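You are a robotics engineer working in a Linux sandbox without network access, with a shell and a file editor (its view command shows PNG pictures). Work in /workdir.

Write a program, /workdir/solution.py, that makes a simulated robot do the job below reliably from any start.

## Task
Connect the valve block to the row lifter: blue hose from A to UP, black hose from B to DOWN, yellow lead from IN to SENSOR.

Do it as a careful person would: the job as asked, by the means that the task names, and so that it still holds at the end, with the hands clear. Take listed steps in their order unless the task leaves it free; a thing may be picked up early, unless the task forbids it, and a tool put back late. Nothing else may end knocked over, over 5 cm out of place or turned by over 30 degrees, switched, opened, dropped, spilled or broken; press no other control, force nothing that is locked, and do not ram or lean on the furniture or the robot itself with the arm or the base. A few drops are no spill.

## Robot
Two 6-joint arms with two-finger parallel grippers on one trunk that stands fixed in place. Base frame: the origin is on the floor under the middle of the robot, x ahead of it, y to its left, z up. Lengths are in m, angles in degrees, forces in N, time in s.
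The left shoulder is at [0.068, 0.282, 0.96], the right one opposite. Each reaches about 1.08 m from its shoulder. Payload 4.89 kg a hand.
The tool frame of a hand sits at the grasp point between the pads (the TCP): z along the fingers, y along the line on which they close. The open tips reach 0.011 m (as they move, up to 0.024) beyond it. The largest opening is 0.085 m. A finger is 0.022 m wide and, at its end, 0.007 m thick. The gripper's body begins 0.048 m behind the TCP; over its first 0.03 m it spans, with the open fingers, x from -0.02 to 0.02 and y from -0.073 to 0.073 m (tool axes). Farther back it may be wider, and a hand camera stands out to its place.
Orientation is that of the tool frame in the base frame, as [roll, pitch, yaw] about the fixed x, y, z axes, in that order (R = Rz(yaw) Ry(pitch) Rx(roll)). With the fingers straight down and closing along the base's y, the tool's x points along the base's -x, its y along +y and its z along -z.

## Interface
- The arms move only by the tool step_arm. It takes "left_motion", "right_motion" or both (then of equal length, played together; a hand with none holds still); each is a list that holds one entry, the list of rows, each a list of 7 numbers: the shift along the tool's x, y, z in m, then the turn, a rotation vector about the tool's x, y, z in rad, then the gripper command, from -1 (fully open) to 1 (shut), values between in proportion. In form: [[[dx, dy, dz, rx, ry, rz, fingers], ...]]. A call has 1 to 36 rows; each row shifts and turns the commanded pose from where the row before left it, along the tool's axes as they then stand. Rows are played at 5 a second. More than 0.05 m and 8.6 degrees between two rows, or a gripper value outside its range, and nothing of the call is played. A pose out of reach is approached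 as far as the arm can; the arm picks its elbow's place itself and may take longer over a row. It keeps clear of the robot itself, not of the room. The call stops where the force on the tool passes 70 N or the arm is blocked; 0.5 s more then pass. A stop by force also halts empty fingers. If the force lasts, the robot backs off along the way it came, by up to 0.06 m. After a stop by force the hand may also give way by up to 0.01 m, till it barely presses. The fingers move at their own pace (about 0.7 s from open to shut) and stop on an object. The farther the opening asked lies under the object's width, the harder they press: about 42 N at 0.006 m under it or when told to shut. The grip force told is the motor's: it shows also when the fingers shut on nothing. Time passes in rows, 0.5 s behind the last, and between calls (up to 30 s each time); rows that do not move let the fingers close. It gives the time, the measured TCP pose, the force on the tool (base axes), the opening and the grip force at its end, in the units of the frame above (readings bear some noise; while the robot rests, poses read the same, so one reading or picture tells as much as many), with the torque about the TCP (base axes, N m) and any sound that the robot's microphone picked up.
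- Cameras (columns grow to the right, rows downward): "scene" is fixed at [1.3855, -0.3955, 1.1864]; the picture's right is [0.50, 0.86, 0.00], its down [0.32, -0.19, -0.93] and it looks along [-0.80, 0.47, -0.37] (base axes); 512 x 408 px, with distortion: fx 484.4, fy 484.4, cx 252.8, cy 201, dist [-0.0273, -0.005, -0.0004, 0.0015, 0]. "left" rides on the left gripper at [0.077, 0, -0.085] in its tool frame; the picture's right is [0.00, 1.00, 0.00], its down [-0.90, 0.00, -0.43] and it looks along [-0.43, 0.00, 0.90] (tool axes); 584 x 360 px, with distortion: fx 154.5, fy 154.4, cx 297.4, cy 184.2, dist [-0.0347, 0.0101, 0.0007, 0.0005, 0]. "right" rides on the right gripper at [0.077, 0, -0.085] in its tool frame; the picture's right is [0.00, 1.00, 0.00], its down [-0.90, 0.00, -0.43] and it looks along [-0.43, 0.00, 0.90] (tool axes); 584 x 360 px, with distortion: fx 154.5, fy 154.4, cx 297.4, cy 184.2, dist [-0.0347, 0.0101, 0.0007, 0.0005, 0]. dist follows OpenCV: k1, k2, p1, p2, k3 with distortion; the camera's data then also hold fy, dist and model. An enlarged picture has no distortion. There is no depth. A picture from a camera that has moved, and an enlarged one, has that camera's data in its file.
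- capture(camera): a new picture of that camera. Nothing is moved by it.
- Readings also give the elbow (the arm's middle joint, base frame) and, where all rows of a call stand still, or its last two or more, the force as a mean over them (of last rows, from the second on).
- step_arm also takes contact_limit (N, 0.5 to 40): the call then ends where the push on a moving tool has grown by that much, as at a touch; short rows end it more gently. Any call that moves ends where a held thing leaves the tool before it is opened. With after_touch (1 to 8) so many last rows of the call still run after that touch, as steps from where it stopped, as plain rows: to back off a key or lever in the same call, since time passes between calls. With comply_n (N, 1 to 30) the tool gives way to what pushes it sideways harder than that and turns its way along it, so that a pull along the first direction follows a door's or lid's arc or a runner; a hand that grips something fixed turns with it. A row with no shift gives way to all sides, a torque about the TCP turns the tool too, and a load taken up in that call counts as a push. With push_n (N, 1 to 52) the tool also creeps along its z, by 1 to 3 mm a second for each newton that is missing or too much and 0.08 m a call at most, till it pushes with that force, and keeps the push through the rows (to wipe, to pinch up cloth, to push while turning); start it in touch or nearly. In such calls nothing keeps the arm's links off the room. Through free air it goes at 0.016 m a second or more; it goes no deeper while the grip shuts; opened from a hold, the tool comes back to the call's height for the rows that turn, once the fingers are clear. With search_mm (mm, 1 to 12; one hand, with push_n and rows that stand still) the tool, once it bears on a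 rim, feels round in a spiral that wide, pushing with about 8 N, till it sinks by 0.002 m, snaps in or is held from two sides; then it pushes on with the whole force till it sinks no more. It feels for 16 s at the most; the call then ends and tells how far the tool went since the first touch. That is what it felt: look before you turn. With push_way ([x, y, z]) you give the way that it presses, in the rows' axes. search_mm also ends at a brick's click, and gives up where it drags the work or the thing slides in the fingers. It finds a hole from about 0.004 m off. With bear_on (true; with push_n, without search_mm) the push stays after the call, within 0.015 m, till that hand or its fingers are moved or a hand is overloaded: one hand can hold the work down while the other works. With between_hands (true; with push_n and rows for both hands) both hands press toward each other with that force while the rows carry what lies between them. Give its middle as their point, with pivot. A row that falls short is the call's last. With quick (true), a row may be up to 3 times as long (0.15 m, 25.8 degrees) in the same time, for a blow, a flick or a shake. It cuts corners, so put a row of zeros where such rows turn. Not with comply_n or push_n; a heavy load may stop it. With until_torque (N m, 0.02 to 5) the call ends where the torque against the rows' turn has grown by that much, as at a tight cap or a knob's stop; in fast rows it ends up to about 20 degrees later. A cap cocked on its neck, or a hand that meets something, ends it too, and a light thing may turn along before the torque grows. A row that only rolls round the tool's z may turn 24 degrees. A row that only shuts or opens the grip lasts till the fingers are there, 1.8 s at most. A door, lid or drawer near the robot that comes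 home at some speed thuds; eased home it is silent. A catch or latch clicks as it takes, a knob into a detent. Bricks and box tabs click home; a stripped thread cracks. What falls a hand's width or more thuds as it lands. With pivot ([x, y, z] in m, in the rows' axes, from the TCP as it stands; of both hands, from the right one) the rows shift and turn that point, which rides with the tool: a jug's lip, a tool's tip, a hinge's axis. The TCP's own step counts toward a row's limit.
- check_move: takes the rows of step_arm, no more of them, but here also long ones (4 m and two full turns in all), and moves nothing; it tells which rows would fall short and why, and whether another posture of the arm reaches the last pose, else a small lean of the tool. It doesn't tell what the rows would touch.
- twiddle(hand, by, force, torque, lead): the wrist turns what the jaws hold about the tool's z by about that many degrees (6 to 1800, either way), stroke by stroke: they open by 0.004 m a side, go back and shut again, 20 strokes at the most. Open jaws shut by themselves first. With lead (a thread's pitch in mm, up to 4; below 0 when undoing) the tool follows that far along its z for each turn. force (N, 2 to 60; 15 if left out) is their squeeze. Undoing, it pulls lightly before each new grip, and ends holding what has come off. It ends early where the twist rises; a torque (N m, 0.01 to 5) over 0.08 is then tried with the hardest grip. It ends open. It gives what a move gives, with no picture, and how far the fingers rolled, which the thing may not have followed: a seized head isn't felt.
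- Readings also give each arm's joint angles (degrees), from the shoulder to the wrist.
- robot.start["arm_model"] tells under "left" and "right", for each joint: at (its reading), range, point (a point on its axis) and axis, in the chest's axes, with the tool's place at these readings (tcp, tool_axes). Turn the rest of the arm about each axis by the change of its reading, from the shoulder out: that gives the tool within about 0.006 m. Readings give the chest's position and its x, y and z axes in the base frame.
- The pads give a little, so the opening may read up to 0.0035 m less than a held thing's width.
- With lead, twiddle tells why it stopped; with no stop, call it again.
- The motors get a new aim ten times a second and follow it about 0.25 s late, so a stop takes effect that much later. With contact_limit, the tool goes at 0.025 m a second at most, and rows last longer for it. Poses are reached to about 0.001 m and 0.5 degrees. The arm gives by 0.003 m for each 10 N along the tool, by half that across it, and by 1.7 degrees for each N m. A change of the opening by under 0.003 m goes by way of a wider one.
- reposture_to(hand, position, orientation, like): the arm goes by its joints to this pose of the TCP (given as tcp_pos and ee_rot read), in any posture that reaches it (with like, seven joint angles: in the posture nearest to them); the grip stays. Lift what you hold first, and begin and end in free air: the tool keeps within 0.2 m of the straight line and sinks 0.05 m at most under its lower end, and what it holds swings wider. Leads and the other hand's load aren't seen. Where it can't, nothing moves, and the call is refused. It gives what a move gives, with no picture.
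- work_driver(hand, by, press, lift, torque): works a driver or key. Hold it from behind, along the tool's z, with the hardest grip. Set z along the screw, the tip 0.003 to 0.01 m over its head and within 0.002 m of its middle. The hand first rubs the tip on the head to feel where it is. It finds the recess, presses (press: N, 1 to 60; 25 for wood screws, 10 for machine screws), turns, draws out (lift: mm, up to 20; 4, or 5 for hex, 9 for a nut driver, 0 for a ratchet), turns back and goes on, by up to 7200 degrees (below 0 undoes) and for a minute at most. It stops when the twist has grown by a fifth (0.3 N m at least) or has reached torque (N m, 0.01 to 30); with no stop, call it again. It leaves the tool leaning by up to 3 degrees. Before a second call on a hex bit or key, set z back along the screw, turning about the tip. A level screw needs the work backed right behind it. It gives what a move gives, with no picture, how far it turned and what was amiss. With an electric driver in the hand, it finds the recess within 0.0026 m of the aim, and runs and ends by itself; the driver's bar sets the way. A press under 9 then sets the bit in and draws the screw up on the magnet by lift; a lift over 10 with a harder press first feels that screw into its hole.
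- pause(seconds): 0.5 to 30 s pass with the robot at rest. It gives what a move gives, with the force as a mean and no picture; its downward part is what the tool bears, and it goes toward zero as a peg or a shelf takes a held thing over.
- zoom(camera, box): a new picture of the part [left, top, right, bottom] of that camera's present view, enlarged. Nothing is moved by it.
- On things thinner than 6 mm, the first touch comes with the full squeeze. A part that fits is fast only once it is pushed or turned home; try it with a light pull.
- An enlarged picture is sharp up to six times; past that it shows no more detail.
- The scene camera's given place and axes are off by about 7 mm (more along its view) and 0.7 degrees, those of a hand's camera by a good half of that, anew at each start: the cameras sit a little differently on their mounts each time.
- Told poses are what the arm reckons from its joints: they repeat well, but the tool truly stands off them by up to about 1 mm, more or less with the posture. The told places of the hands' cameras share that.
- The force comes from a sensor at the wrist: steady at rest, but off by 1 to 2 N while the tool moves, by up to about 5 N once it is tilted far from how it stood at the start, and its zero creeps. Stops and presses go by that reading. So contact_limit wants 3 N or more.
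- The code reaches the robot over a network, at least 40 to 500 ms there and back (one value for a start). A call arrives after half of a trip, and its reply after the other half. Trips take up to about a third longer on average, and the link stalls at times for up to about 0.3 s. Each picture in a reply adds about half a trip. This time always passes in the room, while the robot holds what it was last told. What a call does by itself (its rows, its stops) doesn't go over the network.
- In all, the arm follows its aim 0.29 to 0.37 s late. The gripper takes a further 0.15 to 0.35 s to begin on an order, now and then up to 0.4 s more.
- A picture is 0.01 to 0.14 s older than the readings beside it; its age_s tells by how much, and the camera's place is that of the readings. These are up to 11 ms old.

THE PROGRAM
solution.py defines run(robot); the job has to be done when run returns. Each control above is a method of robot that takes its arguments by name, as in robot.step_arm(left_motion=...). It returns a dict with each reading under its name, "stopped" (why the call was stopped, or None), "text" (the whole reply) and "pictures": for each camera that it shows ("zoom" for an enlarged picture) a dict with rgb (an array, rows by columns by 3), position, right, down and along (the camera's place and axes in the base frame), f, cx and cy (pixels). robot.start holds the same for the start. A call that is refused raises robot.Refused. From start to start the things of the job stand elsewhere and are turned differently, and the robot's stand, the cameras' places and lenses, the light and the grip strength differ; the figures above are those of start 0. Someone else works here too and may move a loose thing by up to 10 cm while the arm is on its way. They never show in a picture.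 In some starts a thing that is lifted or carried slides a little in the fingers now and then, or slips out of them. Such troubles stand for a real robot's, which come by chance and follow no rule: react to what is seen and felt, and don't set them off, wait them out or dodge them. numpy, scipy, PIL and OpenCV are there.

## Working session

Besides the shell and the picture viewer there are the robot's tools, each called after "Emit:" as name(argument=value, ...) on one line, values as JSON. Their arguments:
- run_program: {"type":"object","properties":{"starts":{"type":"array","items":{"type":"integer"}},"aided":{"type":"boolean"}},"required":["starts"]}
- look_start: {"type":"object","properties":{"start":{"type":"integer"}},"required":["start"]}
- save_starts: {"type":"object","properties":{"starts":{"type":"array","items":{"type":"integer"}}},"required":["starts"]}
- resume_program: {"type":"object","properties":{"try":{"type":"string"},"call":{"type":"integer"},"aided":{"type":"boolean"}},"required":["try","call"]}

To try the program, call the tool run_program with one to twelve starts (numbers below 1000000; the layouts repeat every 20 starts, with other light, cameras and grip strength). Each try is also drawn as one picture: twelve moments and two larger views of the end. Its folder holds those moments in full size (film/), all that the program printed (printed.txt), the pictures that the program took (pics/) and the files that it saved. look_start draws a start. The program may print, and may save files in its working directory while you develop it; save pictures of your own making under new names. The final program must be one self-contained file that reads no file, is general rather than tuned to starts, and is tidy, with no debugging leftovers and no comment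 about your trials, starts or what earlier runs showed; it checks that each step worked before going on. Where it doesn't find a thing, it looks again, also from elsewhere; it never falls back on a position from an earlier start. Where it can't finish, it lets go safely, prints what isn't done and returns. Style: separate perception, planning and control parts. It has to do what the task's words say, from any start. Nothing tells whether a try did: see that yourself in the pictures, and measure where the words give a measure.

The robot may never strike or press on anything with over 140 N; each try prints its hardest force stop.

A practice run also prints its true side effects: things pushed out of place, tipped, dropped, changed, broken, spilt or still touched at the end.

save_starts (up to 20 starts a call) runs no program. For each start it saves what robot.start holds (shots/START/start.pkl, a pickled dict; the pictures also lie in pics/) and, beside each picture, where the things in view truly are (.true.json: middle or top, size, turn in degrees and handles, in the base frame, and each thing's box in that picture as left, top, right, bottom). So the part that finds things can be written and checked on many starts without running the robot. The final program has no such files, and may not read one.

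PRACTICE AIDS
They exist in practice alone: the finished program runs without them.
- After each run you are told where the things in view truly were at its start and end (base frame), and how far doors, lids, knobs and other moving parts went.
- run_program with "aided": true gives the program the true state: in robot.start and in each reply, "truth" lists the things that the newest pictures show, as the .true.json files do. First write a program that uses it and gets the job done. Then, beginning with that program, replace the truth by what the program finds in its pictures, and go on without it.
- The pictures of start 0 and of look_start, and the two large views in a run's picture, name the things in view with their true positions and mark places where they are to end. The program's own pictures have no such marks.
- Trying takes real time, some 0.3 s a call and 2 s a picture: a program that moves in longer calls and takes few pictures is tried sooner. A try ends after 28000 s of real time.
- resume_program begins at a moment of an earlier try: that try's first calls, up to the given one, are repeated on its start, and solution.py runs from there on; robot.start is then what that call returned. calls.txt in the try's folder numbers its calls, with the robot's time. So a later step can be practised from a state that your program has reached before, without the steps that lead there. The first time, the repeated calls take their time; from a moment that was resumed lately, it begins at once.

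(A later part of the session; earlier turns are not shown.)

View /workdir/v/a.png

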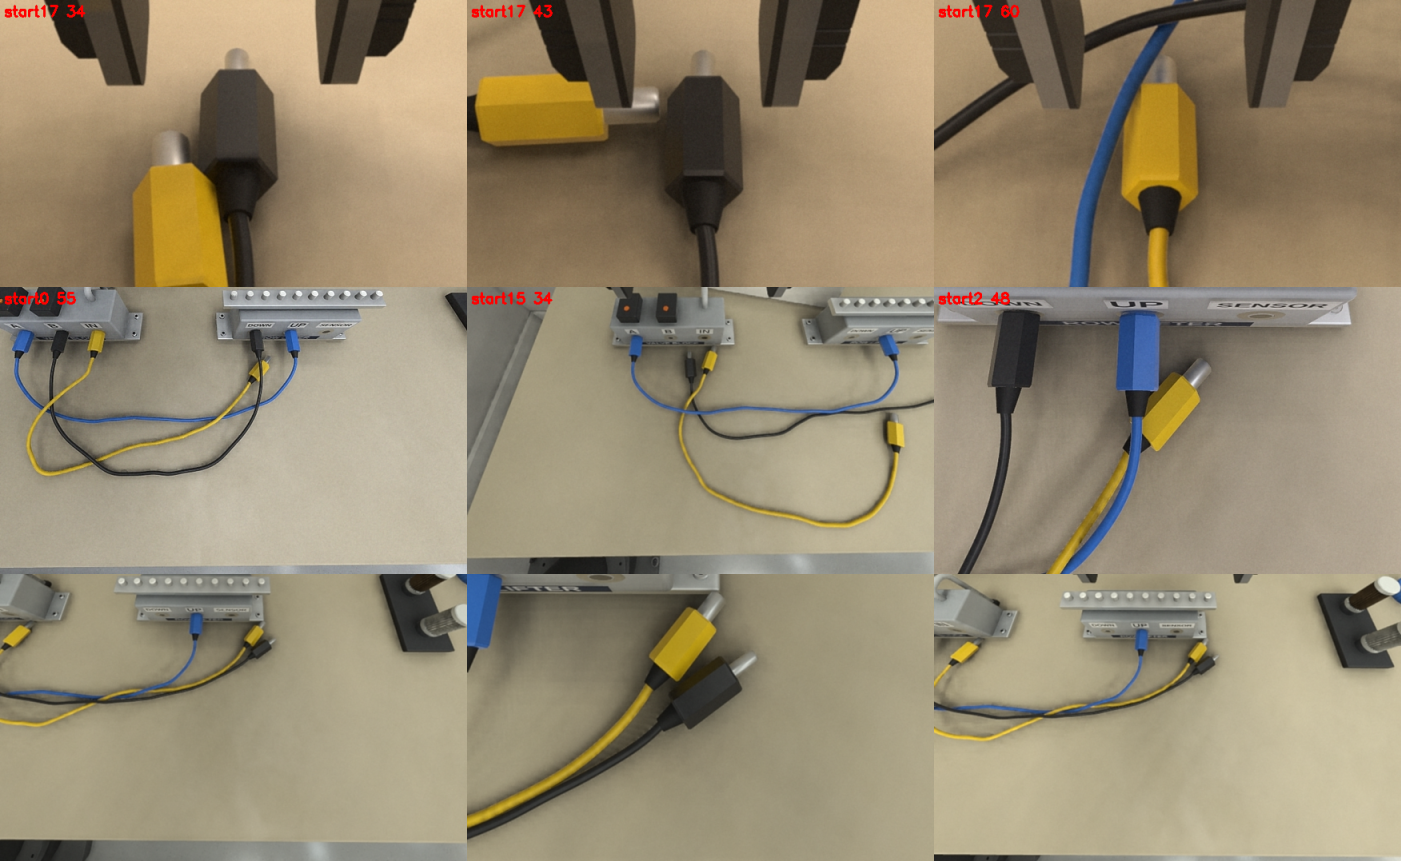

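```bash
cd /workdir && cat src/20_arm.py src/21_plan.py src/30_hand.py
```

```text
# ======================================================================================
# Planning
# ======================================================================================

class Arm:
    """An arm's kinematics, to tell which tool poses it reaches with room to spare."""
    JOINT_MARGIN = 10.0

    def __init__(self, start, side):
        model = start["arm_model"][side]
        chest = Frame(np.array(start["chest position"]), np.array(start["chest axes"]).T)
        moving = np.linalg.norm(model["axis"], axis=1) > 0.5
        axes = np.array(model["axis"])[moving] @ chest.axes.T
        self.axes = axes / np.linalg.norm(axes, axis=1, keepdims=True)
        self.points = chest.to_world(np.array(model["point"])[moving])
        self.limits = np.array(model["range"])[moving] - np.array(model["at"])[moving, None]
        self.rest = chest @ Frame(np.array(model["tcp"]),
                                  Rotation.from_matrix(np.array(model["tool_axes"]).T).as_matrix())
        self.base = self.points[0]

    def forward(self, turns):
        """The tool and its Jacobian with the joints turned from their start (rad)."""
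        carried = ROOM
        axes, points = [], []
        for axis, point, turn in zip(self.axes, self.points, Rotation.from_rotvec(self.axes * turns[:, None]).as_matrix()):
            axes.append(carried.axes @ axis)
            points.append(carried.to_world(point))
            carried = carried @ Frame(point - turn @ point, turn)
        tool = carried @ self.rest
        return tool, np.hstack([np.cross(axes, tool.origin - points), axes]).T

    def unwound_angles(self, tool):
        """A tool's angles as the wrist can take them: heading within half a turn of the way the arm points."""
        heading, tilt, roll = tool_angles(tool)
        outward = heading_of(tool.origin - self.base)
        return np.array([outward + wrap(heading - outward), tilt, roll])

    def reaches(self, tool):
        angles = self.unwound_angles(tool)
        goals = [Frame.tool(self.rest.origin + share * (tool.origin - self.rest.origin), *(share * angles))
                 for share in np.linspace(0.125, 1.0, 8)] + [tool] * 12
        turns = np.zeros(len(self.axes))
        for goal in goals:
            now, jacobian = self.forward(turns)
            error = np.concatenate([goal.origin - now.origin, Rotation.from_matrix(goal.axes @ now.axes.T).as_rotvec()])
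            if goal is tool and np.abs(error).max() < 5e-4:
                return True
            turns = turns + np.linalg.solve(jacobian.T @ jacobian + 1e-5 * np.eye(len(turns)), jacobian.T @ error)
            turns = np.clip(turns, *np.radians(self.limits + [self.JOINT_MARGIN, -self.JOINT_MARGIN]).T)
        return False


def straight_way(arm, start, goal, step):
    """Tool poses on the straight way from a start to a goal, at most a step and a row's turn apart."""
    first, last = [np.concatenate([pose.origin, arm.unwound_angles(pose)]) for pose in (start, goal)]
    count = max(np.linalg.norm((last - first)[:3]) / step, np.linalg.norm((last - first)[3:]) / 7.0, 1)
    return [Frame.tool(values[:3], *values[3:]) for values in np.linspace(first, last, int(np.ceil(count)) + 1)[1:]]


TILTS = (15.0, 8.0, 22.0, 30.0, 38.0)   # of the wrist, back from a plug's pin; the handiest first
ROLLS = (0.0, 8.0, -8.0, 16.0, -16.0, 24.0, -24.0)     # about a port's axis, to lengthen the reach
SAFE_HEIGHT = 0.135                     # of the TCP over the bench: the fingers pass over the blocks
STAND_OFF = PIN_LENGTH + 0.012          # from the face to the body's front, before a push
RELEASE_OPENING = 0.028
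CABLE_OPENING = 0.018
LOW_TIPS, HIGH_TIPS = 0.0015, 0.0045    # over the bench: high fingertips pass over a flat cable
NO_CLUTTER = Clutter(np.zeros((0, 3)), np.zeros(0, bool), np.zeros(0, bool))


def gripper_points(gap):
    """Points on the outside of the gripper and its camera, in the tool's frame."""
    tip, pad = fingertip_reach(gap), gap / 2
    finger = [(FINGER_HALF_WIDTH, pad, tip), (FINGER_HALF_WIDTH, pad + FINGER_THICKNESS, tip),
              (0.008, pad + 0.015, tip - 0.008), (FINGER_HALF_WIDTH, pad + FINGER_THICKNESS, tip - 0.02),
              (0.008, pad + 0.017, tip - 0.028), (0.0195, pad + 0.017, tip - 0.04), (0.0195, pad, tip - 0.04),
              (0.0135, pad + 0.034, tip - 0.047), (0.0135, pad / 2 + 0.052, -0.044), (0.0135, 0.07, -0.06),
              (0.0135, 0.068, -0.078), (0.02, 0.03, -0.048), (0.02, 0.0, -0.048)]
    body = [(x, y, z) for x, y in ((0.04, 0.0), (0.03, 0.03), (0.0, 0.045)) for z in (-0.078, -0.11, -0.15)]
    body += [(0.075, 0.02, -0.078), (0.075, 0.02, -0.12)]
    mirrored = [(side * x, other * y, z) for x, y, z in finger + body for side in (1, -1) for other in (1, -1)]
    return np.array(mirrored + [(0.102, y, z) for y in (-0.016, 0.016) for z in (-0.08, -0.11)])


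def plug_corners(plug, margin=0.0):
    """The corners of a box round a plug."""
    size = BODY_CORNER + margin
    return plug.to_world(list(product((-PLUG_LENGTH - margin, PIN_LENGTH + margin), (-size, size), (-size, size))))


def tool_for_corner(corner, heading, tilt, gap):
    """The tool pose that has the rear edge of its fingertips, the lowest one, at a point."""
    tool = Frame.tool(corner, heading, tilt)
    return tool.shifted(-tool.axes @ [FINGER_HALF_WIDTH, 0.0, fingertip_reach(gap)])


def lean_of(held):
    """The tool's tilt at which a plug, given in the tool's frame, lies level."""
    return np.degrees(np.arctan2(held.axes[2, 0], -held.axes[0, 0]))


def tool_holding(place, held, depth=0.0):
    """The tool pose that brings a held plug in line with a frame, such as a port's, with
    the front of its body at a depth beyond the frame's origin."""
    tool = Frame.tool([depth, 0.0, 0.0], -np.degrees(np.arcsin(held.axes[1, 0])), lean_of(held))
    return place @ tool.shifted(-tool.axes @ held.origin)


@dataclass(frozen=True)
class Grasp:
    """A hold on a plug's body. With a twist, the plug turns into line as the fingers close."""
    tilt: float = TILTS[0]
    twist: float = 0.0
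    set_back: float = 0.0
    play: float = 0.008
    tips: float = LOW_TIPS

    @property
    def opening(self):
        return 2 * (BODY_CORNER + FINGER_HALF_WIDTH * abs(np.sin(np.radians(self.twist))) + self.play)

    def tool(self, site, plug):
        reach = FINGER_HALF_WIDTH * np.cos(np.radians(self.tilt))
        middle = plug.to_world([-0.004 - self.set_back - reach, 0.0, 0.0])
        sink = min(0.006 + 0.006 * np.sin(np.radians(self.tilt)), site.height(middle) - self.tips)
        heading = plug.heading + self.twist
        return tool_for_corner(middle - reach * direction(heading) - sink * UP, heading, self.tilt, 2 * BODY_CORNER)

    def held(self, site, plug):
        """The plug's frame in the tool's, once the fingers have closed."""
        return replace(self, twist=0.0).tool(site, plug).inverse() @ plug


def hanging_cable(first, second):
    """Points along the bow that a lead will make between two ports."""
    share = np.linspace(0.0, 1.0, 200)[:, None]
    weights = [(1 - share) ** 3, 3 * share * (1 - share) ** 2, 3 * share ** 2 * (1 - share), share ** 3]
    for arm in np.arange(0.02, 0.4, 0.005):
        corners = [port.to_world([-PLUG_LENGTH - out, 0, 0]) for port, out in ((first, 0), (first, arm), (second, arm), (second, 0))]
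        bow = sum(weight * corner for weight, corner in zip(weights, corners))
        if np.linalg.norm(np.diff(bow, axis=0), axis=1).sum() > CABLE_LENGTH - 0.01:
            break
    return np.vstack([bow] + [port.to_world(-share * [PLUG_LENGTH, 0, 0])[::10] for port in (first, second)])


@dataclass(frozen=True)
class Planner:
    """Chooses poses for one arm among the blocks, the plugs that sit in ports and the clutter."""
    arm: Arm
    site: Site
    filled_ports: list
    clutter: Clutter = NO_CLUTTER

    def clearance(self, tool, gap):
        """How far the gripper keeps from the blocks, the things round them and the seated plugs."""
        points = tool.to_world(gripper_points(gap))
        seated = [box_distance(port.to_local(points), (-0.045, -0.009, -0.009), (0.0, 0.009, 0.009)) for port in self.filled_ports]
        return float(np.min([self.site.distance(points), *seated]))

    def room(self, tool, gap):
        """The least clearance on the way straight down to a pose."""
        return min(self.clearance(tool.shifted(rise * UP), gap) for rise in (0.0, 0.015, 0.03, 0.05))

    def reaches_from_above(self, tool):
        return self.arm.reaches(tool) and self.arm.reaches(Frame(self.site.at_height(tool.origin, SAFE_HEIGHT + 0.015), tool.axes))

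    def clutter_under(self, tool, opening, margin):
        """How many tall points of the clutter, and how many in all, lie under or between the fingertips."""
        tips = Frame.level(tool.to_world([0.0, 0.0, fingertip_reach(opening)]), tool_angles(tool)[0])
        local = np.abs(tips.to_local(self.clutter.points))
        under = (local[:, 0] < FINGER_HALF_WIDTH + margin) & (local[:, 1] < opening / 2 + FINGER_THICKNESS + margin)
        return int(np.count_nonzero(under & self.clutter.tall)), int(np.count_nonzero(under))

    # -- At a port ---------------------------------------------------------------------

    def way_in(self, port, held):
        """The port's frame, rolled as far as the arm needs to push a held plug in, or None."""
        for roll in ROLLS:
            way = port.nudged([0.0, 0.0, 0.0, np.radians(roll), 0.0, 0.0])
            if (self.clearance(tool_holding(way, held), RELEASE_OPENING) > -0.001
                    and self.arm.reaches(tool_holding(way, held, 0.015))
                    and self.reaches_from_above(tool_holding(way, held, -STAND_OFF))):
                return way
        return None

    def hold_at(self, port):
        """A hold on a plug that sticks in a port: the way in and the plug's frame in the tool's, or None."""
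        for tilt in TILTS:
            held = Grasp(tilt, set_back=0.001).held(self.site, port)
            if way := self.way_in(port, held):
                return way, held
        return None

    def ports_in_reach(self):
        return sum(self.hold_at(port) is not None for port in self.site.ports.values())

    # -- On the bench ------------------------------------------------------------------

    def grasp(self, plug, port=None):
        """The best grasp of a lying plug, or None. Given a port, it has to suit that too."""
        near = replace(self, clutter=self.clutter.only(np.linalg.norm(self.clutter.points - plug.origin, axis=1) < 0.08))
        options = []
        for values in product(TILTS, (0.0, 12.0, -12.0, 24.0, -24.0), (0.0, 0.005), (0.008, 0.004), (LOW_TIPS, HIGH_TIPS)):
            grasp = Grasp(*values)
            tool = grasp.tool(self.site, plug)
            bite = self.site.height(plug.to_world([-BODY_LENGTH / 2, 0, 0])) - self.site.height(tool.to_world([0, 0, fingertip_reach(2 * BODY_CORNER)]))
            tall, any_height = near.clutter_under(tool, grasp.opening, 0.002)
            if bite < -0.001 or (tall if grasp.tips == HIGH_TIPS else any_height) > 2:
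                continue
            room = self.room(tool, grasp.opening)
            if room > 0.002:
                cost = (abs(grasp.tilt - TILTS[0]) / 10 + abs(grasp.twist) / 10 + grasp.set_back / 0.004
                        + (0.008 - grasp.play) / 0.006 + max(0.002 - bite, 0) / 0.001 + max(0.008 - room, 0) / 0.002
                        + any_height / 100 + near.clutter_under(tool, grasp.opening, 0.008)[0] / 30)
                options.append((cost, grasp, tool))
        for _, grasp, tool in sorted(options, key=lambda option: option[0])[:40]:
            if self.reaches_from_above(tool) and (port is None or self.way_in(port, grasp.held(self.site, plug))):
                return grasp
        return None

    def crowding(self, plug):
        """How hard it would be to grasp a plug at a place: 0 in the open, infinite where it can't be done."""
        tool = Grasp().tool(self.site, plug)
        room = self.room(tool, Grasp().opening)
        if (room < 0.006 or self.site.distance(plug_corners(plug)).min() < 0.004
                or box_distance(self.site.bench.to_local(plug.origin), *WORK_AREA) > 0
                or self.clutter_under(tool, Grasp().opening, 0.006)[0]):
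            return np.inf
        return (max(0.02 - room, 0) / 0.01 + self.clutter_under(tool, Grasp().opening, 0.008)[1] / 60
                + self.clutter_under(tool, Grasp().opening, 0.025)[0] / 40)

    def foreseeing(self, connections):
        """The planner as it will be once the pairs of ports are connected."""
        cables = np.vstack([hanging_cable(*pair) for pair in connections])
        return replace(self, filled_ports=[port for pair in connections for port in pair], clutter=self.clutter.with_tall(cables))

    def would_wind(self, plug, port):
        """Whether a plug would have to be carried over two or more seated leads to get to its port.
        With its cable under them, that would tie them together."""
        ends = sorted([self.site.along(plug.origin), self.site.along(port.origin)])
        return sum(ends[0] < self.site.along(filled.origin) < ends[1] for filled in self.filled_ports) >= 2

    def is_hemmed_in(self, plug, port):
        """Whether a plug lies under the seated leads near their ports, or would wind round them."""
        middle = plug.to_world([-BODY_LENGTH / 2, 0.0, 0.0])
        tool = Grasp().tool(self.site, plug)
        near_port = any(np.linalg.norm((middle - filled.origin)[:2]) < 0.125 for filled in self.filled_ports)
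        return self.would_wind(plug, port) or near_port and self.clutter_under(tool, Grasp().opening, 0.012)[0] > 0

    def place_near(self, port):
        """A place near its port where a plug can be laid and grasped again, or None."""
        options = []
        side = np.sign(self.site.along(port.origin))
        for depth, along, turn in product(np.arange(-0.07, 0.0, 0.015), np.arange(-0.18, 0.181, 0.015), (0.0, 25.0, -25.0, 50.0, -50.0)):
            place = Frame.level(self.site.at_height(port.to_world([depth, along, 0.0]), BODY_FLAT), port.heading + turn)
            if not self.would_wind(place, port):
                options.append((self.crowding(place) + abs(along) / 0.08 + abs(turn - 15 * side) / 50, place))
        for cost, place in sorted(options, key=lambda option: option[0])[:30]:
            if np.isfinite(cost) and self.reaches_from_above(Grasp().tool(self.site, place)):
                return place
        return None

    def cable_grips(self, cable):
        """Tool poses that pinch a traced cable, each with the cable's length up to the plug."""
        spacing = np.linalg.norm(cable[1].origin - cable[0].origin)
        for index in range(4, len(cable) - 2, 2):
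            for twist, tilt in product((0.0, 20.0, -20.0), (5.0, 20.0, 35.0)):
                middle = Frame.level(self.site.at_height(cable[index].origin, 0.0), cable[index].heading + twist)
                grip = tool_for_corner(middle.to_world([-FINGER_HALF_WIDTH * np.cos(np.radians(tilt)), 0.0, 0.0]),
                                       middle.heading, tilt, 2 * CABLE_RADIUS)
                if (self.clutter_under(grip, CABLE_OPENING, 0.002)[1] <= 2 and self.room(grip, CABLE_OPENING) > 0.004
                        and self.reaches_from_above(grip)):
                    yield grip, index * spacing
                    break

    def pull(self, plug, cable, random):
        """How to draw a plug into the open by its cable, given as traced: the tool poses at the
        grip and at the end of the pull, or None. The choice varies from call to call."""
        site, points = self.site, self.clutter.points
        line = np.array([frame.origin for frame in cable])
        on_line = np.linalg.norm(points[:, None, :2] - line[None, :, :2], axis=-1).min(axis=1) < 0.006
        others = replace(self, clutter=self.clutter.only(~(on_line & self.clutter.own)))
        boot = site.at_height(plug.to_world([-PLUG_LENGTH, 0.0, 0.0]), BODY_FLAT)
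        options = []
        for (grip, length), turn, travel in product(islice(others.cable_grips(cable), 0, 15, 3), np.arange(-90.0, 91.0, 15.0),
                                                    (0.04, 0.07, 0.1, 0.14, 0.18, 0.22)):
            heading = heading_of(boot - grip.origin) + turn
            drawn = Frame.level(boot - (travel - PLUG_LENGTH) * direction(heading), heading)
            end = tool_for_corner(site.at_height(boot - (travel + length + FINGER_HALF_WIDTH) * direction(heading), 0.012),
                                  heading, tool_angles(grip)[1], 2 * CABLE_RADIUS)
            snags = site.distance(np.linspace(boot, drawn.origin, 12)[2:]).min() < BODY_CORNER
            if box_distance(site.bench.to_local(end.origin), *WORK_AREA) < 0.06:
                options.append((min(others.crowding(drawn), 8.0) + 3 * snags + travel / 0.12 + length / 0.1 + abs(turn) / 60
                                + random.uniform(0.0, 1.0), grip, end))
        for _, grip, end in sorted(options, key=lambda option: option[0]):
            way = straight_way(self.arm, grip.shifted(0.012 * UP), end, 0.015)
            if (all(self.clearance(tool, CABLE_OPENING) > 0.004 and others.clutter_under(tool, 0.0, 0.0)[0] <= 2 for tool in way)
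                    and self.reaches_from_above(end)):
                return grip, end
        return None

    def carry(self, start, goal, held, height):
        """The tool poses that take a held plug from a start to a goal at a height over the bench,
        or None if that way is not clear."""
        lifted, over = (tool.shifted((height - self.site.height(tool.to_world(held.origin))) * UP) for tool in (start, goal))
        clear = all(self.clearance(tool, 2 * BODY_CORNER) > 0.002 and self.site.distance(plug_corners(tool @ held)).min() > 0.002
                    for tool in straight_way(self.arm, lifted, over, 0.01))
        return [lifted, over, goal] if clear else None

    # -- Views -------------------------------------------------------------------------

    def view_from_above(self, mount, target, height):
        """A tool pose from which the camera looks down on a point, as steeply as the arm's reach allows."""
        outward = heading_of(target - self.arm.base)
        for back, tilt, facing in product((0.0, 0.05, 0.1, 0.15, 0.22), (0.0, 15.0, 30.0), (self.site.bench.heading, outward)):
            tool = tool_with_camera_at(mount, self.site.at_height(target - back * direction(outward), height), facing, tilt)
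            sight = (tool @ mount).to_local(target)
            if -0.65 < sight[1] / sight[2] < 0.0 and self.clearance(tool, FULL_OPENING) > 0.012 and self.arm.reaches(tool):
                return tool
        return None


def tool_with_camera_at(mount, position, heading, tilt):
    tool = Frame.tool(position, heading, tilt)
    return tool.shifted(-tool.axes @ mount.origin)


def calibration_views(arm, mount, block):
    """Tool poses that see a block's holes from well-spread sides."""
    for side, rise, distance, tilt in ((0, 38, 0.24, 36), (35, 42, 0.22, 22), (-35, 42, 0.22, 22), (0, 55, 0.21, 0)):
        away = -direction(block.heading + side) * np.cos(np.radians(rise)) + UP * np.sin(np.radians(rise))
        tools = (tool_with_camera_at(mount, block.origin + (distance + more) * away, block.heading + side, tilt)
                 for more in (0.0, 0.04, 0.08))
        yield from islice(filter(arm.reaches, tools), 1)


# ======================================================================================
# Control
# ======================================================================================

class Hand:
    """One arm with its gripper and camera. It keeps track of the commanded pose, from which
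    the robot counts every row."""
    MAX_ROWS = 36
    SETTLING_ROWS = 2

    def __init__(self, robot, side):
        self.robot, self.side = robot, side
        self.arm = Arm(robot.start, side)
        self.reply = robot.start
        self.aim = self.tool
        self.opening = FULL_OPENING
        self.lens = robot.start["pictures"][side]
        self.mount = self.tool.inverse() @ Picture.from_reply(self.lens, np.zeros(6)).told
        self.mount_error = np.zeros(6)

    @property
    def tool(self):
        """The measured pose."""
        turn = Rotation.from_euler("xyz", self.reply[f"{self.side}_ee_rot"], degrees=True)
        return Frame(np.array(self.reply[f"{self.side}_tcp_pos"]), turn.as_matrix())

    @property
    def gap(self):
        return self.reply[f"{self.side}_finger_gap"]

    @property
    def force(self):
        return np.array(self.reply[f"{self.side}_wrist_force"])

    def distance_to(self, tool):
        return float(np.linalg.norm(self.tool.origin - tool.origin))

    def heard_click(self):
        return any(word in str(self.reply.get("heard", "")) for word in ("snap", "click"))

    def row(self, change=(0.0,) * 6):
        return [float(value) for value in change] + [float(np.clip(1 - 2 * self.opening / FULL_OPENING, -1, 1))]

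    def ask(self, control, **arguments):
        try:
            return control(**arguments)
        except self.robot.Refused as refusal:
            raise Trouble(f"the robot refused a call: {refusal}") from refusal

    def play(self, rows, **options):
        """Plays rows; returns whether they all ran."""
        for first in range(0, len(rows), self.MAX_ROWS):
            motion = {f"{self.side}_motion": [rows[first:first + self.MAX_ROWS]]}
            self.reply = self.ask(self.robot.step_arm, **motion, **options)
            if self.reply["stopped"]:
                self.aim = self.tool
                return False
        return True

    def move(self, *goals, step=0.04, **options):
        """Goes through the goals on straight lines; returns whether nothing stopped it."""
        rows = []
        for goal in goals:
            for pose in straight_way(self.arm, self.aim, goal, step):
                change = self.aim.inverse() @ pose
                rows.append(self.row([*change.origin, *Rotation.from_matrix(change.axes).as_rotvec()]))
                self.aim = pose
        return self.play(rows + [self.row()] * self.SETTLING_ROWS, **options)

    def travel(self, *goals, step=0.04):
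        """A move through free air, which has to arrive. Small errors add up over the rows;
        a second, short move takes them out."""
        ran = self.move(*goals, step=step)
        if ran and 0.0007 < self.distance_to(goals[-1]) < 0.01:
            self.aim = self.tool
            ran = self.move(goals[-1], step=step)
        if not ran or self.distance_to(goals[-1]) > 0.01:
            self.aim = self.tool
            raise Trouble(f"the {self.side} hand did not arrive: {self.reply['stopped'] or 'out of reach'}")

    def set_opening(self, opening):
        self.opening = opening
        self.play([self.row()])

    def look(self, points):
        """An enlarged picture that holds the points, as far as the camera's view does."""
        local = (self.tool @ self.mount).nudged(self.mount_error).to_local(points).reshape(-1, 3)
        flat = local[:, :2] / np.maximum(local[:, 2:], 0.01)
        pixels = flat * self.lens["f"] + [self.lens["cx"], self.lens["cy"]]
        return self.zoom(pixels.min(axis=0), pixels.max(axis=0))

    def zoom(self, low, high):
        """An enlarged picture that holds a box of the camera's view."""
        size = np.array(self.lens["rgb"].shape[1::-1])
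        low, high = np.clip([low, high], 0, size)
        half = size / 2 * max(np.max((high - low) / size), 1 / 6)
        middle = np.clip((low + high) / 2, half, size - half)
        box = [int(round(value)) for value in (*(middle - half), *(middle + half))]
        return Picture.from_reply(self.ask(self.robot.zoom, camera=self.side, box=box)["pictures"]["zoom"], self.mount_error)
```

```bash
cd /workdir && cat src/31_job.py; cat build.sh; cat d_log.py
```

```text
class Job:
    """The steps of the job. Each raises Trouble where its check fails."""
    ATTEMPTS = 10                 # at one plug in a round
    ROUNDS = 2                    # of plugging in what is missing and checking it all
    CARRY_HEIGHTS = (0.075, 0.125)  # of a carried plug: over the seated plugs, and over the blocks
    SEARCH_HEIGHT = 1.08          # of the TCP over the floor, while the bench is unknown
    LYING_MATCH, SEATED_MATCH, HELD_MATCH = 0.37, 0.28, 0.23     # the least of a plug's edges with a picture
    PUSHES = (16.0, 21.0)         # the usual push on a plug, and the hardest
    GIVE = np.array([0.00022, 0.00013, 0.00022])     # m for each N: into a port, across it, upward

    def __init__(self, robot):
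        self.hand, self.other_hand = Hand(robot, "right"), Hand(robot, "left")
        self.site = None
        self.tried = set()        # names of the ports that a plug was brought to
        self.filled = set()       # names of the ports whose plug is home
        self.load = None          # the plug in the fingers: its frame in the tool's, and where it lay
        self.missed_grasps = 0    # in a row
        self.random = np.random.default_rng(0)

    @property
    def filled_ports(self):
        return [self.site.ports[name] for name in self.filled]

    @property
    def missing(self):
        return [(colour, name) for colour, name in PLUGS if name not in self.filled]

    @property
    def planner(self):
        return Planner(self.hand.arm, self.site, self.filled_ports)

    def planner_round(self, plug, colour, pictures):
        """A planner that knows what the pictures show besides a plug."""
        return replace(self.planner, clutter=find_clutter(pictures, self.site, self.filled_ports, plug, colour))

    def seated_end(self, colour):
        """The port that holds an end of a lead, or None."""
        return next((self.site.ports[name] for lead, name in PLUGS if lead == colour and name in self.filled), None)

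    # -- Getting about -----------------------------------------------------------------

    def rise(self):
        """Lifts the hand straight up until it may pass over the blocks."""
        lack = SAFE_HEIGHT - self.site.height(self.hand.aim.origin)
        if lack > 0.002:
            self.hand.travel(self.hand.aim.shifted(lack * UP), step=0.025)

    def go_to(self, tool):
        """Brings the empty hand to a pose by way of the safe height."""
        self.rise()
        lack = SAFE_HEIGHT - self.site.height(tool.origin)
        self.hand.travel(*([tool.shifted(lack * UP)] if lack > 0.002 else []), tool)

    def hover(self):
        """Takes the hand to a place high over the bench, in front of the blocks."""
        place = self.site.bench.to_world([-0.2, 0.0, 0.33])
        self.go_to(Frame.tool(place, heading_of(place - self.hand.arm.base), 0.0))

    def park_other_hand(self):
        """Takes the idle hand up and back, out of the way."""
        base = self.other_hand.arm.base
        self.other_hand.travel(Frame.tool(base + [0.34, -0.14 * np.sign(base[1]), 0.46], 0.0, 0.0))

    # -- The blocks --------------------------------------------------------------------

    def survey(self):
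        """Finds and measures the ports, and settles on the hand that reaches them best."""
        self.park_other_hand()
        self.measure_site(self.search_blocks())
        if replace(self.planner, arm=self.other_hand.arm).ports_in_reach() > self.planner.ports_in_reach():
            self.hover()
            self.hand, self.other_hand = self.other_hand, self.hand
            self.park_other_hand()
            self.hover()
            self.measure_site(self.site.blocks)

    def search_blocks(self):
        """Looks round until both blocks are found."""
        blocks = []

        def viewpoints():
            for x, y, heading in ((0.5, -0.1, 45), (0.62, -0.12, 90), (0.45, -0.05, 0), (0.45, 0.05, -45), (0.45, -0.3, 20)):
                yield Frame.tool([x, y, self.SEARCH_HEIGHT], heading, 10.0)
                for sideways in (-0.16, 0.16) if blocks else ():
                    place = blocks[0].to_world([-0.2, sideways, 0.0])
                    yield Frame.tool([place[0], place[1], self.SEARCH_HEIGHT], blocks[0].heading, 15.0)

        size = np.array(self.hand.lens["rgb"].shape[1::-1])
        for tool in filter(self.hand.arm.reaches, viewpoints()):
            self.hand.travel(tool)
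            for left in (0.25, 0.04, 0.46):
                for block in find_blocks(self.hand.zoom(size * [left, 0.17], size * [left + 0.5, 0.67])):
                    if all(np.linalg.norm(block.origin - other.origin) > 0.1 for other in blocks):
                        blocks.append(block)
                if len(blocks) == 2:
                    return blocks
        raise Trouble("the two blocks were not found")

    def measure_site(self, blocks):
        """Measures the ports from close by, and with them how the camera sits on the hand."""
        hand = self.hand
        outline = face_points(grid([-0.095, 0.095], [-0.045, 0.05]))
        sightings = []
        for round_number in range(3):
            for block in blocks:
                for tool in calibration_views(hand.arm, hand.mount, block.shifted(0.015 * round_number * UP)):
                    hand.travel(tool)
                    sightings += sight_holes(hand.look(block.to_world(outline)), blocks)
            counts = [sum(sighting[1] == index for sighting in sightings) for index in range(len(blocks))]
            if min(counts) >= 5 and sum(counts) >= 14:
                mount_error, measured, misfit = adjust_blocks_and_mount(sightings, blocks)
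                port_indices = read_port_names(sightings)
                if misfit < 0.0006 and port_indices:
                    hand.mount_error = mount_error
                    self.site = Site(measured, port_indices)
                    return
        raise Trouble("the ports could not be measured and their labels read")

    # -- Finding a plug ----------------------------------------------------------------

    def look_down(self, target, height, reach):
        """A picture of the bench within a reach (ahead and sideways) of a point, or None."""
        tool = self.planner.view_from_above(self.hand.mount, target, height)
        if tool is None:
            return None
        self.rise()
        self.hand.opening = FULL_OPENING
        self.go_to(tool)
        corners = [(ahead * reach[0], sideways * reach[1], 0.0) for ahead in (-1, 1) for sideways in (-1, 1)]
        return self.hand.look(Frame.level(self.site.at_height(target, 0.0), tool_angles(tool)[0]).to_world(corners))

    def overviews(self, places):
        """Pictures of the bench round some places, given in its frame; each is taken when asked
        for, and never twice from the very same spot."""
        targets = (self.site.bench.to_world([*(place + self.random.uniform(-0.015, 0.015, 2)), 0.0]) for place in places)
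        return filter(None, (self.look_down(target, 0.34, (0.17, 0.24)) for target in targets))

    def inspect(self, colour, rough):
        """Looks at a plug from close above. Returns the picture and the plug's frame, or None."""
        picture = self.look_down(rough.to_world([-BODY_LENGTH / 2, 0.0, 0.0]), 0.225, (0.055, 0.08))
        for guess in find_plugs(picture, self.site, colour, self.filled_ports) if picture else ():
            match, plug = fit_plug(picture, colour, guess, [0.002, 0.002, 0.002, 0.12, 0.06, 0.08],
                                   [0.005, 0.005, 0.002, 0.2, 0.1, 0.2])
            if match > self.LYING_MATCH:
                return picture, plug
        return None

    def locate(self, colour, port):
        """Finds a loose plug of a colour; of two, the one on the port's side. Returns as inspect does."""
        side = np.sign(self.site.along(port.origin))
        places = [(-0.09, 0.2 * side), (-0.09, -0.2 * side), (-0.13, 0.0), (-0.03, 0.33 * side), (-0.2, 0.1 * side), (-0.03, 0.08 * side)]
        later = []
        for count, picture in enumerate(self.overviews(places), 1):
            later += find_plugs(picture, self.site, colour, self.filled_ports)
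            later.sort(key=lambda rough: side * self.site.along(rough.origin))
            while later and (self.seated_end(colour) or side * self.site.along(later[-1].origin) > (0.1 if count == 1 else -0.06)):
                if found := self.inspect(colour, later.pop()):
                    return found
        return next(filter(None, (self.inspect(colour, rough) for rough in reversed(later))), None)

    def follow_lead(self, colour):
        """Follows a lead from its seated end to where the other plug has to be; returns that frame."""
        seated = self.seated_end(colour)
        middle = self.site.bench.to_world([-0.1, 0.0, 0.0]) + [*self.random.uniform(-0.04, 0.04, 2), 0.0]
        picture = seated and self.look_down(middle, 0.36, (0.2, 0.38))
        if not picture:
            raise Trouble(f"no loose {colour} plug was found")
        end = trace_cable(picture, self.site, seated, colour, CABLE_LENGTH)[-1]
        return Frame.level(end.to_world([-PLUG_LENGTH, 0.0, 0.0]), end.heading + 180.0)

    # -- Picking up and laying down ----------------------------------------------------

    def lower_onto(self, tool):
        """Lowers the open fingers by feel; the bench may stop them just short."""
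        if not self.hand.move(tool, step=0.004, contact_limit=4.0):
            short = self.hand.distance_to(tool)
            if short > 0.003:
                raise Trouble(f"the fingers met something {short * 1000:.0f} mm before the grasp")
            self.hand.move(self.hand.aim.shifted(0.001 * UP))

    def check_grip(self):
        if not 2 * BODY_FLAT - 0.002 < self.hand.gap < 2 * BODY_CORNER + 0.0012:
            raise Trouble(f"the fingers hold no plug: they stand {self.hand.gap * 1000:.1f} mm apart")

    def pick_up(self, colour, plug, grasp):
        """Grasps a lying plug after a last look from just above it."""
        hand, site = self.hand, self.site
        hand.opening = grasp.opening
        self.go_to(grasp.tool(site, plug).shifted(0.028 * UP))
        picture = hand.look(plug_corners(plug, 0.006))
        match, plug = fit_plug(picture, colour, plug, [0.002, 0.002, 0.001, 0.05, 0.04, 0.04], [0.004, 0.004, 0.002, 0.15, 0.1, 0.1])
        if match < self.LYING_MATCH or colour_share(picture, site, plug, colour) < 0.5:
            raise Trouble(f"the {colour} plug is no longer where it was seen")
        self.lower_onto(grasp.tool(site, plug))
        hand.set_opening(0.0)
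        self.check_grip()
        held = grasp.held(site, plug)
        short = (hand.tool.origin - grasp.tool(site, plug).origin)[2]
        self.load = held.shifted(-short * hand.tool.axes[2]), plug

    def carry(self, goal):
        """Takes the held plug over the other leads to a tool pose, feeling for a snag."""
        hand = self.hand
        for height in self.CARRY_HEIGHTS:
            way = self.planner.carry(hand.aim, goal, self.load[0], height)
            arrived = way and hand.move(*way, step=0.005, contact_limit=6.0)
            self.check_grip()
            if arrived:
                return
        raise Trouble("the plug could not be carried to its place")

    def lay_down(self, place):
        """Lays the held plug at a level place on the bench."""
        tool = tool_holding(Frame.level(self.site.at_height(place.origin, BODY_FLAT), place.heading), self.load[0])
        self.carry(tool.shifted(0.012 * UP))
        self.hand.move(tool, step=0.002, contact_limit=4.0)
        self.let_go()

    def let_go(self):
        """Opens the fingers a little and draws them off."""
        self.hand.set_opening(RELEASE_OPENING)
        self.load = None
        self.hand.travel(self.hand.aim.nudged([0.0, 0.0, -0.03, 0.0, 0.0, 0.0]), step=0.015)

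    def pull_free(self, colour, plug):
        """Draws a plug that can't be grasped where it lies into the open, by its cable."""
        hand, site = self.hand, self.site
        self.missed_grasps = 0
        picture = self.look_down(plug.to_world([-0.09, 0.0, 0.0]) + [*self.random.uniform(-0.03, 0.03, 2), 0.0], 0.3, (0.16, 0.24))
        cable = trace_cable(picture, site, plug, colour) if picture else []
        pull = len(cable) > 6 and self.planner_round(plug, colour, [picture]).pull(plug, cable, self.random)
        if not pull:
            raise Trouble(f"neither the {colour} plug nor its cable can be grasped")
        grip, end = pull
        hand.opening = CABLE_OPENING
        self.go_to(grip.shifted(0.015 * UP))
        hand.move(grip.shifted(-0.003 * UP), step=0.002, contact_limit=3.5)
        hand.move(hand.aim.shifted(0.0005 * UP))
        hand.set_opening(0.0)
        if not 0.0012 < hand.gap < 2 * CABLE_RADIUS + 0.001:
            raise Trouble(f"the fingers hold no cable: they stand {hand.gap * 1000:.1f} mm apart")
        hand.move(grip.shifted(0.012 * UP), end, step=0.005, contact_limit=5.0)
        self.let_go()

    def take(self, colour, found, port=None):
        """Picks a found plug up, in a way that suits the port if one is given. Returns False if the
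        plug had to be drawn into the open instead, and has to be looked for anew."""
        picture, plug = found
        grasp = self.missed_grasps < 2 and self.planner_round(plug, colour, [picture]).grasp(plug, port)
        if not grasp:
            self.pull_free(colour, plug)
            return False
        self.missed_grasps += 1
        self.pick_up(colour, plug, grasp)
        self.missed_grasps = 0
        return True

    def free_hand(self):
        """Empties the hand after a mishap. A plug goes back to where it lay, or else straight down."""
        hand = self.hand
        hand.aim = hand.tool
        if self.load and hand.gap > 2 * CABLE_RADIUS:
            try:
                self.lay_down(self.load[1])
            except Trouble:
                hand.move(Frame(self.site.at_height(hand.aim.origin, 0.02), hand.aim.axes), step=0.005, contact_limit=4.0)
        self.load = None
        if hand.opening < RELEASE_OPENING:
            hand.set_opening(RELEASE_OPENING)
        self.rise()

    # -- Plugging in -------------------------------------------------------------------

    def see_held(self, colour):
        """Measures how the plug sits in the fingers now, since it may have rolled or slid."""
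        hand, (held, origin) = self.hand, self.load
        self.check_grip()
        picture = hand.look(plug_corners(hand.tool @ held, 0.01))
        tool = picture.told @ hand.mount.inverse()
        upright = tool @ Frame(held.origin * [1, 0, 1], Frame.tool(np.zeros(3), 0.0, lean_of(held)).axes.T)
        roll = np.arccos(np.clip(hand.gap / (2 * BODY_CORNER), BODY_FLAT / BODY_CORNER, 1.0))
        fits = []
        for sign, wide in ((1, 1), (-1, 1), (1, 4)):
            scale = np.array([wide, 1, wide, 1, wide, 1])
            match, plug = fit_plug(picture, colour, upright.nudged([0, 0, 0, sign * roll, 0, 0]),
                                   scale * [0.0015, 0.0005, 0.0015, 0.12, 0.05, 0.01],
                                   scale * [0.002, 0.002, 0.002, 0.4, 0.05, 0.02], slot=hand.gap - 0.0033)
            fits.append((match - 0.012 * wide, plug))
        match, plug = max(fits, key=lambda fit: fit[0])
        if match < self.HELD_MATCH:
            raise Trouble(f"the {colour} plug was not made out in the fingers")
        self.load = tool.inverse() @ plug, origin
        return self.load[0]

    def way_in(self, port):
        way = self.planner.way_in(port, self.load[0])
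        if way is None:
            raise Trouble("the plug sits too badly in the fingers")
        return way

    def push_home(self, port, held, idle_force):
        """Pushes the held plug along the port's axis in short steps, giving way sideways as the force
        asks, till it goes no farther. Returns the depth of its front and whether it clicked."""
        hand = self.hand

        def depth():
            return port.to_local(hand.tool.to_world(held.origin))[0]

        def press(push):
            felt = (hand.force - idle_force) @ port.axes
            hand.move(hand.aim.shifted(port.axes @ (self.GIVE * (felt + [push, 0.0, 0.0]))), step=0.002)
            return hand.heard_click()

        clicked = False
        for push in self.PUSHES:
            for _ in range(12):
                before = depth()
                clicked |= press(push)
                bearing = (idle_force - hand.force) @ port.axes[:, 0] > 0.8 * push
                if depth() - before < 0.0004 and bearing or depth() > (0.002 if clicked else 0.008):
                    break
            if clicked or not -PIN_LENGTH + 0.002 < depth() < 0.008:
                break
        reached = depth()
        press(1.0)
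        return reached, clicked

    def insert(self, colour, port):
        """Lines the held plug up by sight and pushes it in; if it meets the rim, it feels for the hole.
        Returns whether it clicked."""
        hand = self.hand
        for attempt in range(3):
            held = self.see_held(colour)
            way = self.way_in(port)
            hand.travel(tool_holding(way, held, -PIN_LENGTH - 0.003), step=0.008)
            idle_force = hand.force
            if attempt:
                hand.play([hand.row()] * 3, push_n=12.0, search_mm=5.0, push_way=list(map(float, hand.aim.axes.T @ way.axes[:, 0])))
                hand.aim = hand.tool
            clicked = hand.heard_click()
            depth, clicked_now = self.push_home(way, held, idle_force)
            if clicked or clicked_now or depth > -PIN_LENGTH / 2:
                return clicked or clicked_now
            hand.travel(tool_holding(way, held, -STAND_OFF), step=0.004)
        raise Trouble(f"the {colour} plug did not go into its port")

    def see_in_port(self, colour, port):
        """The frame of the plug of a colour that sticks in a port, or None."""
        picture = self.hand.look(plug_corners(port.nudged([-0.005, 0, 0, 0, 0, 0]), 0.008))
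        fits = [fit_plug(picture, colour, port.nudged([-0.003, 0, 0, roll, 0, 0]),
                         [0.004, 0.0006, 0.0008, 0.12, 0.04, 0.02], [0.015, 0.001, 0.0015, 0.4, 0.15, 0.06])
                for roll in (0.0, np.radians(30.0))]
        match, plug = max(fits, key=lambda fit: fit[0])
        return plug if match > self.SEATED_MATCH and colour_share(picture, self.site, plug, colour) > 0.6 else None

    def hold_at(self, port):
        others = [filled for filled in self.filled_ports if filled is not port]
        hold = replace(self.planner, filled_ports=others).hold_at(port)
        if hold is None:
            raise Trouble("the port is out of reach")
        return hold

    def visit_port(self, colour, port):
        """Goes over a port and looks what sticks in it."""
        tool = tool_holding(*self.hold_at(port))
        self.hand.opening = RELEASE_OPENING + 0.01
        self.go_to(tool.nudged([0.0, 0.0, -0.035, 0.0, 0.0, 0.0]))
        return self.see_in_port(colour, port)

    def push_again(self, port, plug):
        """Takes hold of a plug that sticks in its port and pushes it home."""
        hand = self.hand
        way, held = self.hold_at(port)
        tool = tool_holding(way, held).shifted(plug.to_world([-BODY_LENGTH / 2, 0, 0]) - port.to_world([-BODY_LENGTH / 2, 0, 0]))
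        hand.opening = RELEASE_OPENING
        hand.travel(tool.nudged([0.0, 0.0, -0.022, 0.0, 0.0, 0.0]))
        self.lower_onto(tool)
        idle_force = hand.force
        hand.set_opening(0.0)
        self.check_grip()
        self.push_home(way, held, idle_force)

    @staticmethod
    def looks_home(plug, port):
        return plug is not None and port.to_local(plug.origin)[0] > -0.0012

    # -- The whole ---------------------------------------------------------------------

    def persist(self, what, step, attempts):
        """Repeats a step until it returns True; returns whether it did."""
        self.missed_grasps = 0
        for _ in range(attempts):
            try:
                if step():
                    return True
            except Trouble as trouble:
                print(f"{what}: {trouble}")
                self.free_hand()
        return False

    def make_room(self):
        """Lays those plugs aside that the leads connected before them would hem in."""
        pictures = []

        def lay_aside(colour, name, earlier):
            port = self.site.ports[name]
            pairs = [[self.site.ports[end] for end in ends] for _, *ends in earlier]
            pictures[:] = pictures or self.overviews([(-0.09, 0.25), (-0.09, 0.0), (-0.09, -0.25)])
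            side = np.sign(self.site.along(port.origin))
            roughs = [rough for picture in pictures for rough in find_plugs(picture, self.site, colour, [])
                      if side * self.site.along(rough.origin) > 0]
            if not roughs or not self.planner.foreseeing(pairs).is_hemmed_in(roughs[0], port):
                return True
            place = self.planner_round(roughs[0], colour, pictures).foreseeing(pairs).place_near(port)
            pictures.clear()
            found = place and self.inspect(colour, roughs[0])
            if found and self.take(colour, found):
                self.lay_down(place)
                return True
            return place is None

        for index in range(len(CONNECTIONS) - 1, 0, -1):
            colour, *names = CONNECTIONS[index]
            for name in names:
                self.persist(f"Laying the {colour} plug for {name} aside", lambda: lay_aside(colour, name, CONNECTIONS[:index]), 3)

    def plug_in(self, colour, name):
        """One go at a port. Returns whether its plug is home: it has to look so, and it has to have
        clicked or borne a second push."""
        port = self.site.ports[name]
        if stuck := name in self.tried and self.visit_port(colour, port):
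            self.push_again(port, stuck)
            firm = True
        else:
            found = self.locate(colour, port)
            if not found:
                self.pull_free(colour, self.follow_lead(colour))
            if not (found and self.take(colour, found, port)):
                return False
            self.carry(tool_holding(self.way_in(port), self.load[0], -STAND_OFF))
            self.tried.add(name)
            firm = self.insert(colour, port)
        self.let_go()
        return firm and self.looks_home(self.see_in_port(colour, port), port)

    def check_all(self):
        """Looks at the seated plugs once more, since a later lead may have tugged one out."""
        for colour, name in reversed(PLUGS):
            port = self.site.ports[name]
            if name in self.filled and not self.looks_home(self.visit_port(colour, port), port):
                print(f"The {colour} plug no longer looks home in {name}")
                self.filled.remove(name)

    def connect_all(self):
        for _ in range(self.ROUNDS):
            for colour, name in self.missing:
                if self.persist(f"The {colour} plug for {name}", lambda: self.plug_in(colour, name), self.ATTEMPTS):
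                    self.filled.add(name)
            self.check_all()
            if not self.missing:
                return

    def withdraw(self):
        if self.site:
            self.free_hand()
            self.hover()


def run(robot):
    job = Job(robot)
    for steps in ((job.survey, job.make_room, job.connect_all), (job.withdraw,)):
        try:
            for step in steps:
                step()
        except Trouble as trouble:
            print(f"Stopped: {trouble}")
    missing = ", ".join(f"{colour} to {name}" for colour, name in job.missing)
    print(f"Not done: {missing}" if missing else "All six plugs are home.")
#!/bin/bash
# usage: build.sh [extra dev file]  -> solution.py ; core.py always
cd /workdir; cat src/*.py > core.py
if [ -n "$1" ]; then cat core.py "$1" > solution.py; else cp core.py solution.py; fi
python3 -c "import ast;ast.parse(open('solution.py').read())"

# ---- development wrapper ----
import pickle, os, time, traceback, json, sys
_LOG=[]; _PICS=[]; _FITS=[]; _STATE={}
def _log(*a): _LOG.append(' '.join(str(x) for x in a))
def _fmt(f): return f"{np.round(f.origin*1000,1).tolist()} {np.round(Rotation.from_matrix(f.axes).as_euler('xyz',degrees=True),1).tolist()}"
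def _bf(f):
    job=_STATE.get('job')
    try: b=job.site.bench.inverse()@f
    except Exception: return _fmt(f)
    return f"B({b.origin[0]*1000:.0f},{b.origin[1]*1000:.0f},{b.origin[2]*1000:.1f} h{b.heading:.0f})"
def _pid(p):
    if not hasattr(p,'_i'):
        p._i=len(_PICS); _PICS.append((cv2.imencode('.png',p.rgb.astype('u1'))[1],p.told.origin,p.told.axes,p.focal,p.centre,p.mount_error))
    return p._i
_fit=fit_plug
def fit_plug(picture,colour,guess,*a,**k):
    m,f=_fit(picture,colour,guess,*a,**k)
    fr=sys._getframe(1); who=fr.f_code.co_name
    if who.startswith('<'): who=fr.f_back.f_code.co_name
    _FITS.append((who,colour,_pid(picture),m,[(x.origin,x.axes) for x in (ROOM,guess,f)]))
    _log(f'   fit {who} {colour} pic{_pid(picture)} m={m:.2f}',_bf(f),'| vs guess',_fmt(guess.inverse()@f)); return m,f
_zoom=Hand.zoom
def _z(self,lo,hi):
    p=_zoom(self,lo,hi); _pid(p); return p
Hand.zoom=_z
_play=Hand.play
_CALLS=[0]
def _p(self,rows,**o):
    ok=_play(self,rows,**o); r=self.reply
    ex=[l for l in r['text'].split('\n') if l.startswith(('heard','the '))]
    job=_STATE.get('job')
    try:
        b=job.site.bench; pos=np.round(b.to_local(self.tool.origin)*1000,1).tolist(); F=np.round(self.force@b.axes,1).tolist(); hd=b.heading
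    except Exception: pos=r[self.side+'_tcp_pos']; F=self.force.tolist(); hd=0
    h,t,ro=tool_angles(self.tool)
    _log(f"  t={r['t']} {self.side[0]} n={len(rows)} {[k[:4] for k in o]} {pos} h={wrap(h-hd):.1f} t={t:.1f}{f' roll={ro:.0f}' if abs(ro)>3 else ''} F={F} gap={self.gap}",f'miss={self.distance_to(self.aim)*1000:.1f}',(r['stopped'] or '')[:170],ex or '')
    return ok
Hand.play=_p
def _wrap(name):
    f=globals()[name]
    def g(*a,**k):
        r=f(*a,**k)
        if name=='find_plugs': _log('   find',a[2],'pic',_pid(a[0]),[_bf(x) for x in r])
        elif name=='trace_cable': _log('   trace pic',_pid(a[0]),len(r)); _STATE.setdefault('traces',[]).append((_pid(a[0]),[x.origin for x in r]))
        elif name=='adjust_blocks_and_mount': _log('   adjust',len(a[0]),np.round(r[0]*1000,1),[_fmt(b) for b in r[1]],round(r[2]*1000,2))
        return r
    globals()[name]=g
for _n in ('find_plugs','trace_cable','adjust_blocks_and_mount'): _wrap(_n)
def _wrapp(name):
    f=getattr(Planner,name)
    def g(self,*a,**k):
        t=time.process_time(); r=f(self,*a,**k)
        s=_bf(r) if isinstance(r,Frame) else [_bf(x) for x in r] if isinstance(r,(tuple,list)) else r
        _log('   plan',name,s,f'{time.process_time()-t:.1f}s'); return r
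    setattr(Planner,name,g)
for _n in ('grasp','pull','place_near','is_hemmed_in'): _wrapp(_n)
def _wrapm(name):
    f=getattr(Job,name)
    def g(self,*a,**k):
        _STATE['job']=self
        _log(name.upper(),[x for x in a if isinstance(x,(str,bool))])
        try:
            r=f(self,*a,**k)
            if name in('push_home','plug_in','insert'): _log('  ->',name,r)
            if name=='see_in_port': _log('  -> depth',r and np.round(a[1].to_local(r.origin)*1000,1))
            if name=='see_held': _log('  -> held',_fmt(r))
            return r
        except Trouble as t:
            _log('!!',name,t); raise
    setattr(Job,name,g)
for _n in ('survey','make_room','plug_in','pick_up','pull_free','carry','insert','let_go','lay_down','change_hands','push_again','visit_port','free_hand','push_home','see_in_port','see_held','check_all','locate','follow_lead'):
    if hasattr(Job,_n): _wrapm(_n)
_run=run
def run(robot):
    t0=time.time()
    try: _run(robot)
    except BaseException:
        _log(traceback.format_exc()); raise
    finally:
        job=_STATE.get('job')
        open('log.txt','w').write('\n'.join(_LOG)+f'\nreal {time.time()-t0:.0f} from {time.strftime("%H:%M:%S",time.gmtime(t0))} cpu {time.process_time():.0f} rss {__import__("resource").getrusage(0).ru_maxrss//1024}\n')
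        pickle.dump(dict(pics=_PICS,fits=_FITS,traces=_STATE.get('traces'),
            sites={k:([(b.origin,b.heading) for b in s.blocks],s.port_indices) for k,s in {'right':job.site}.items() if s}),open('log.pkl','wb'))
```

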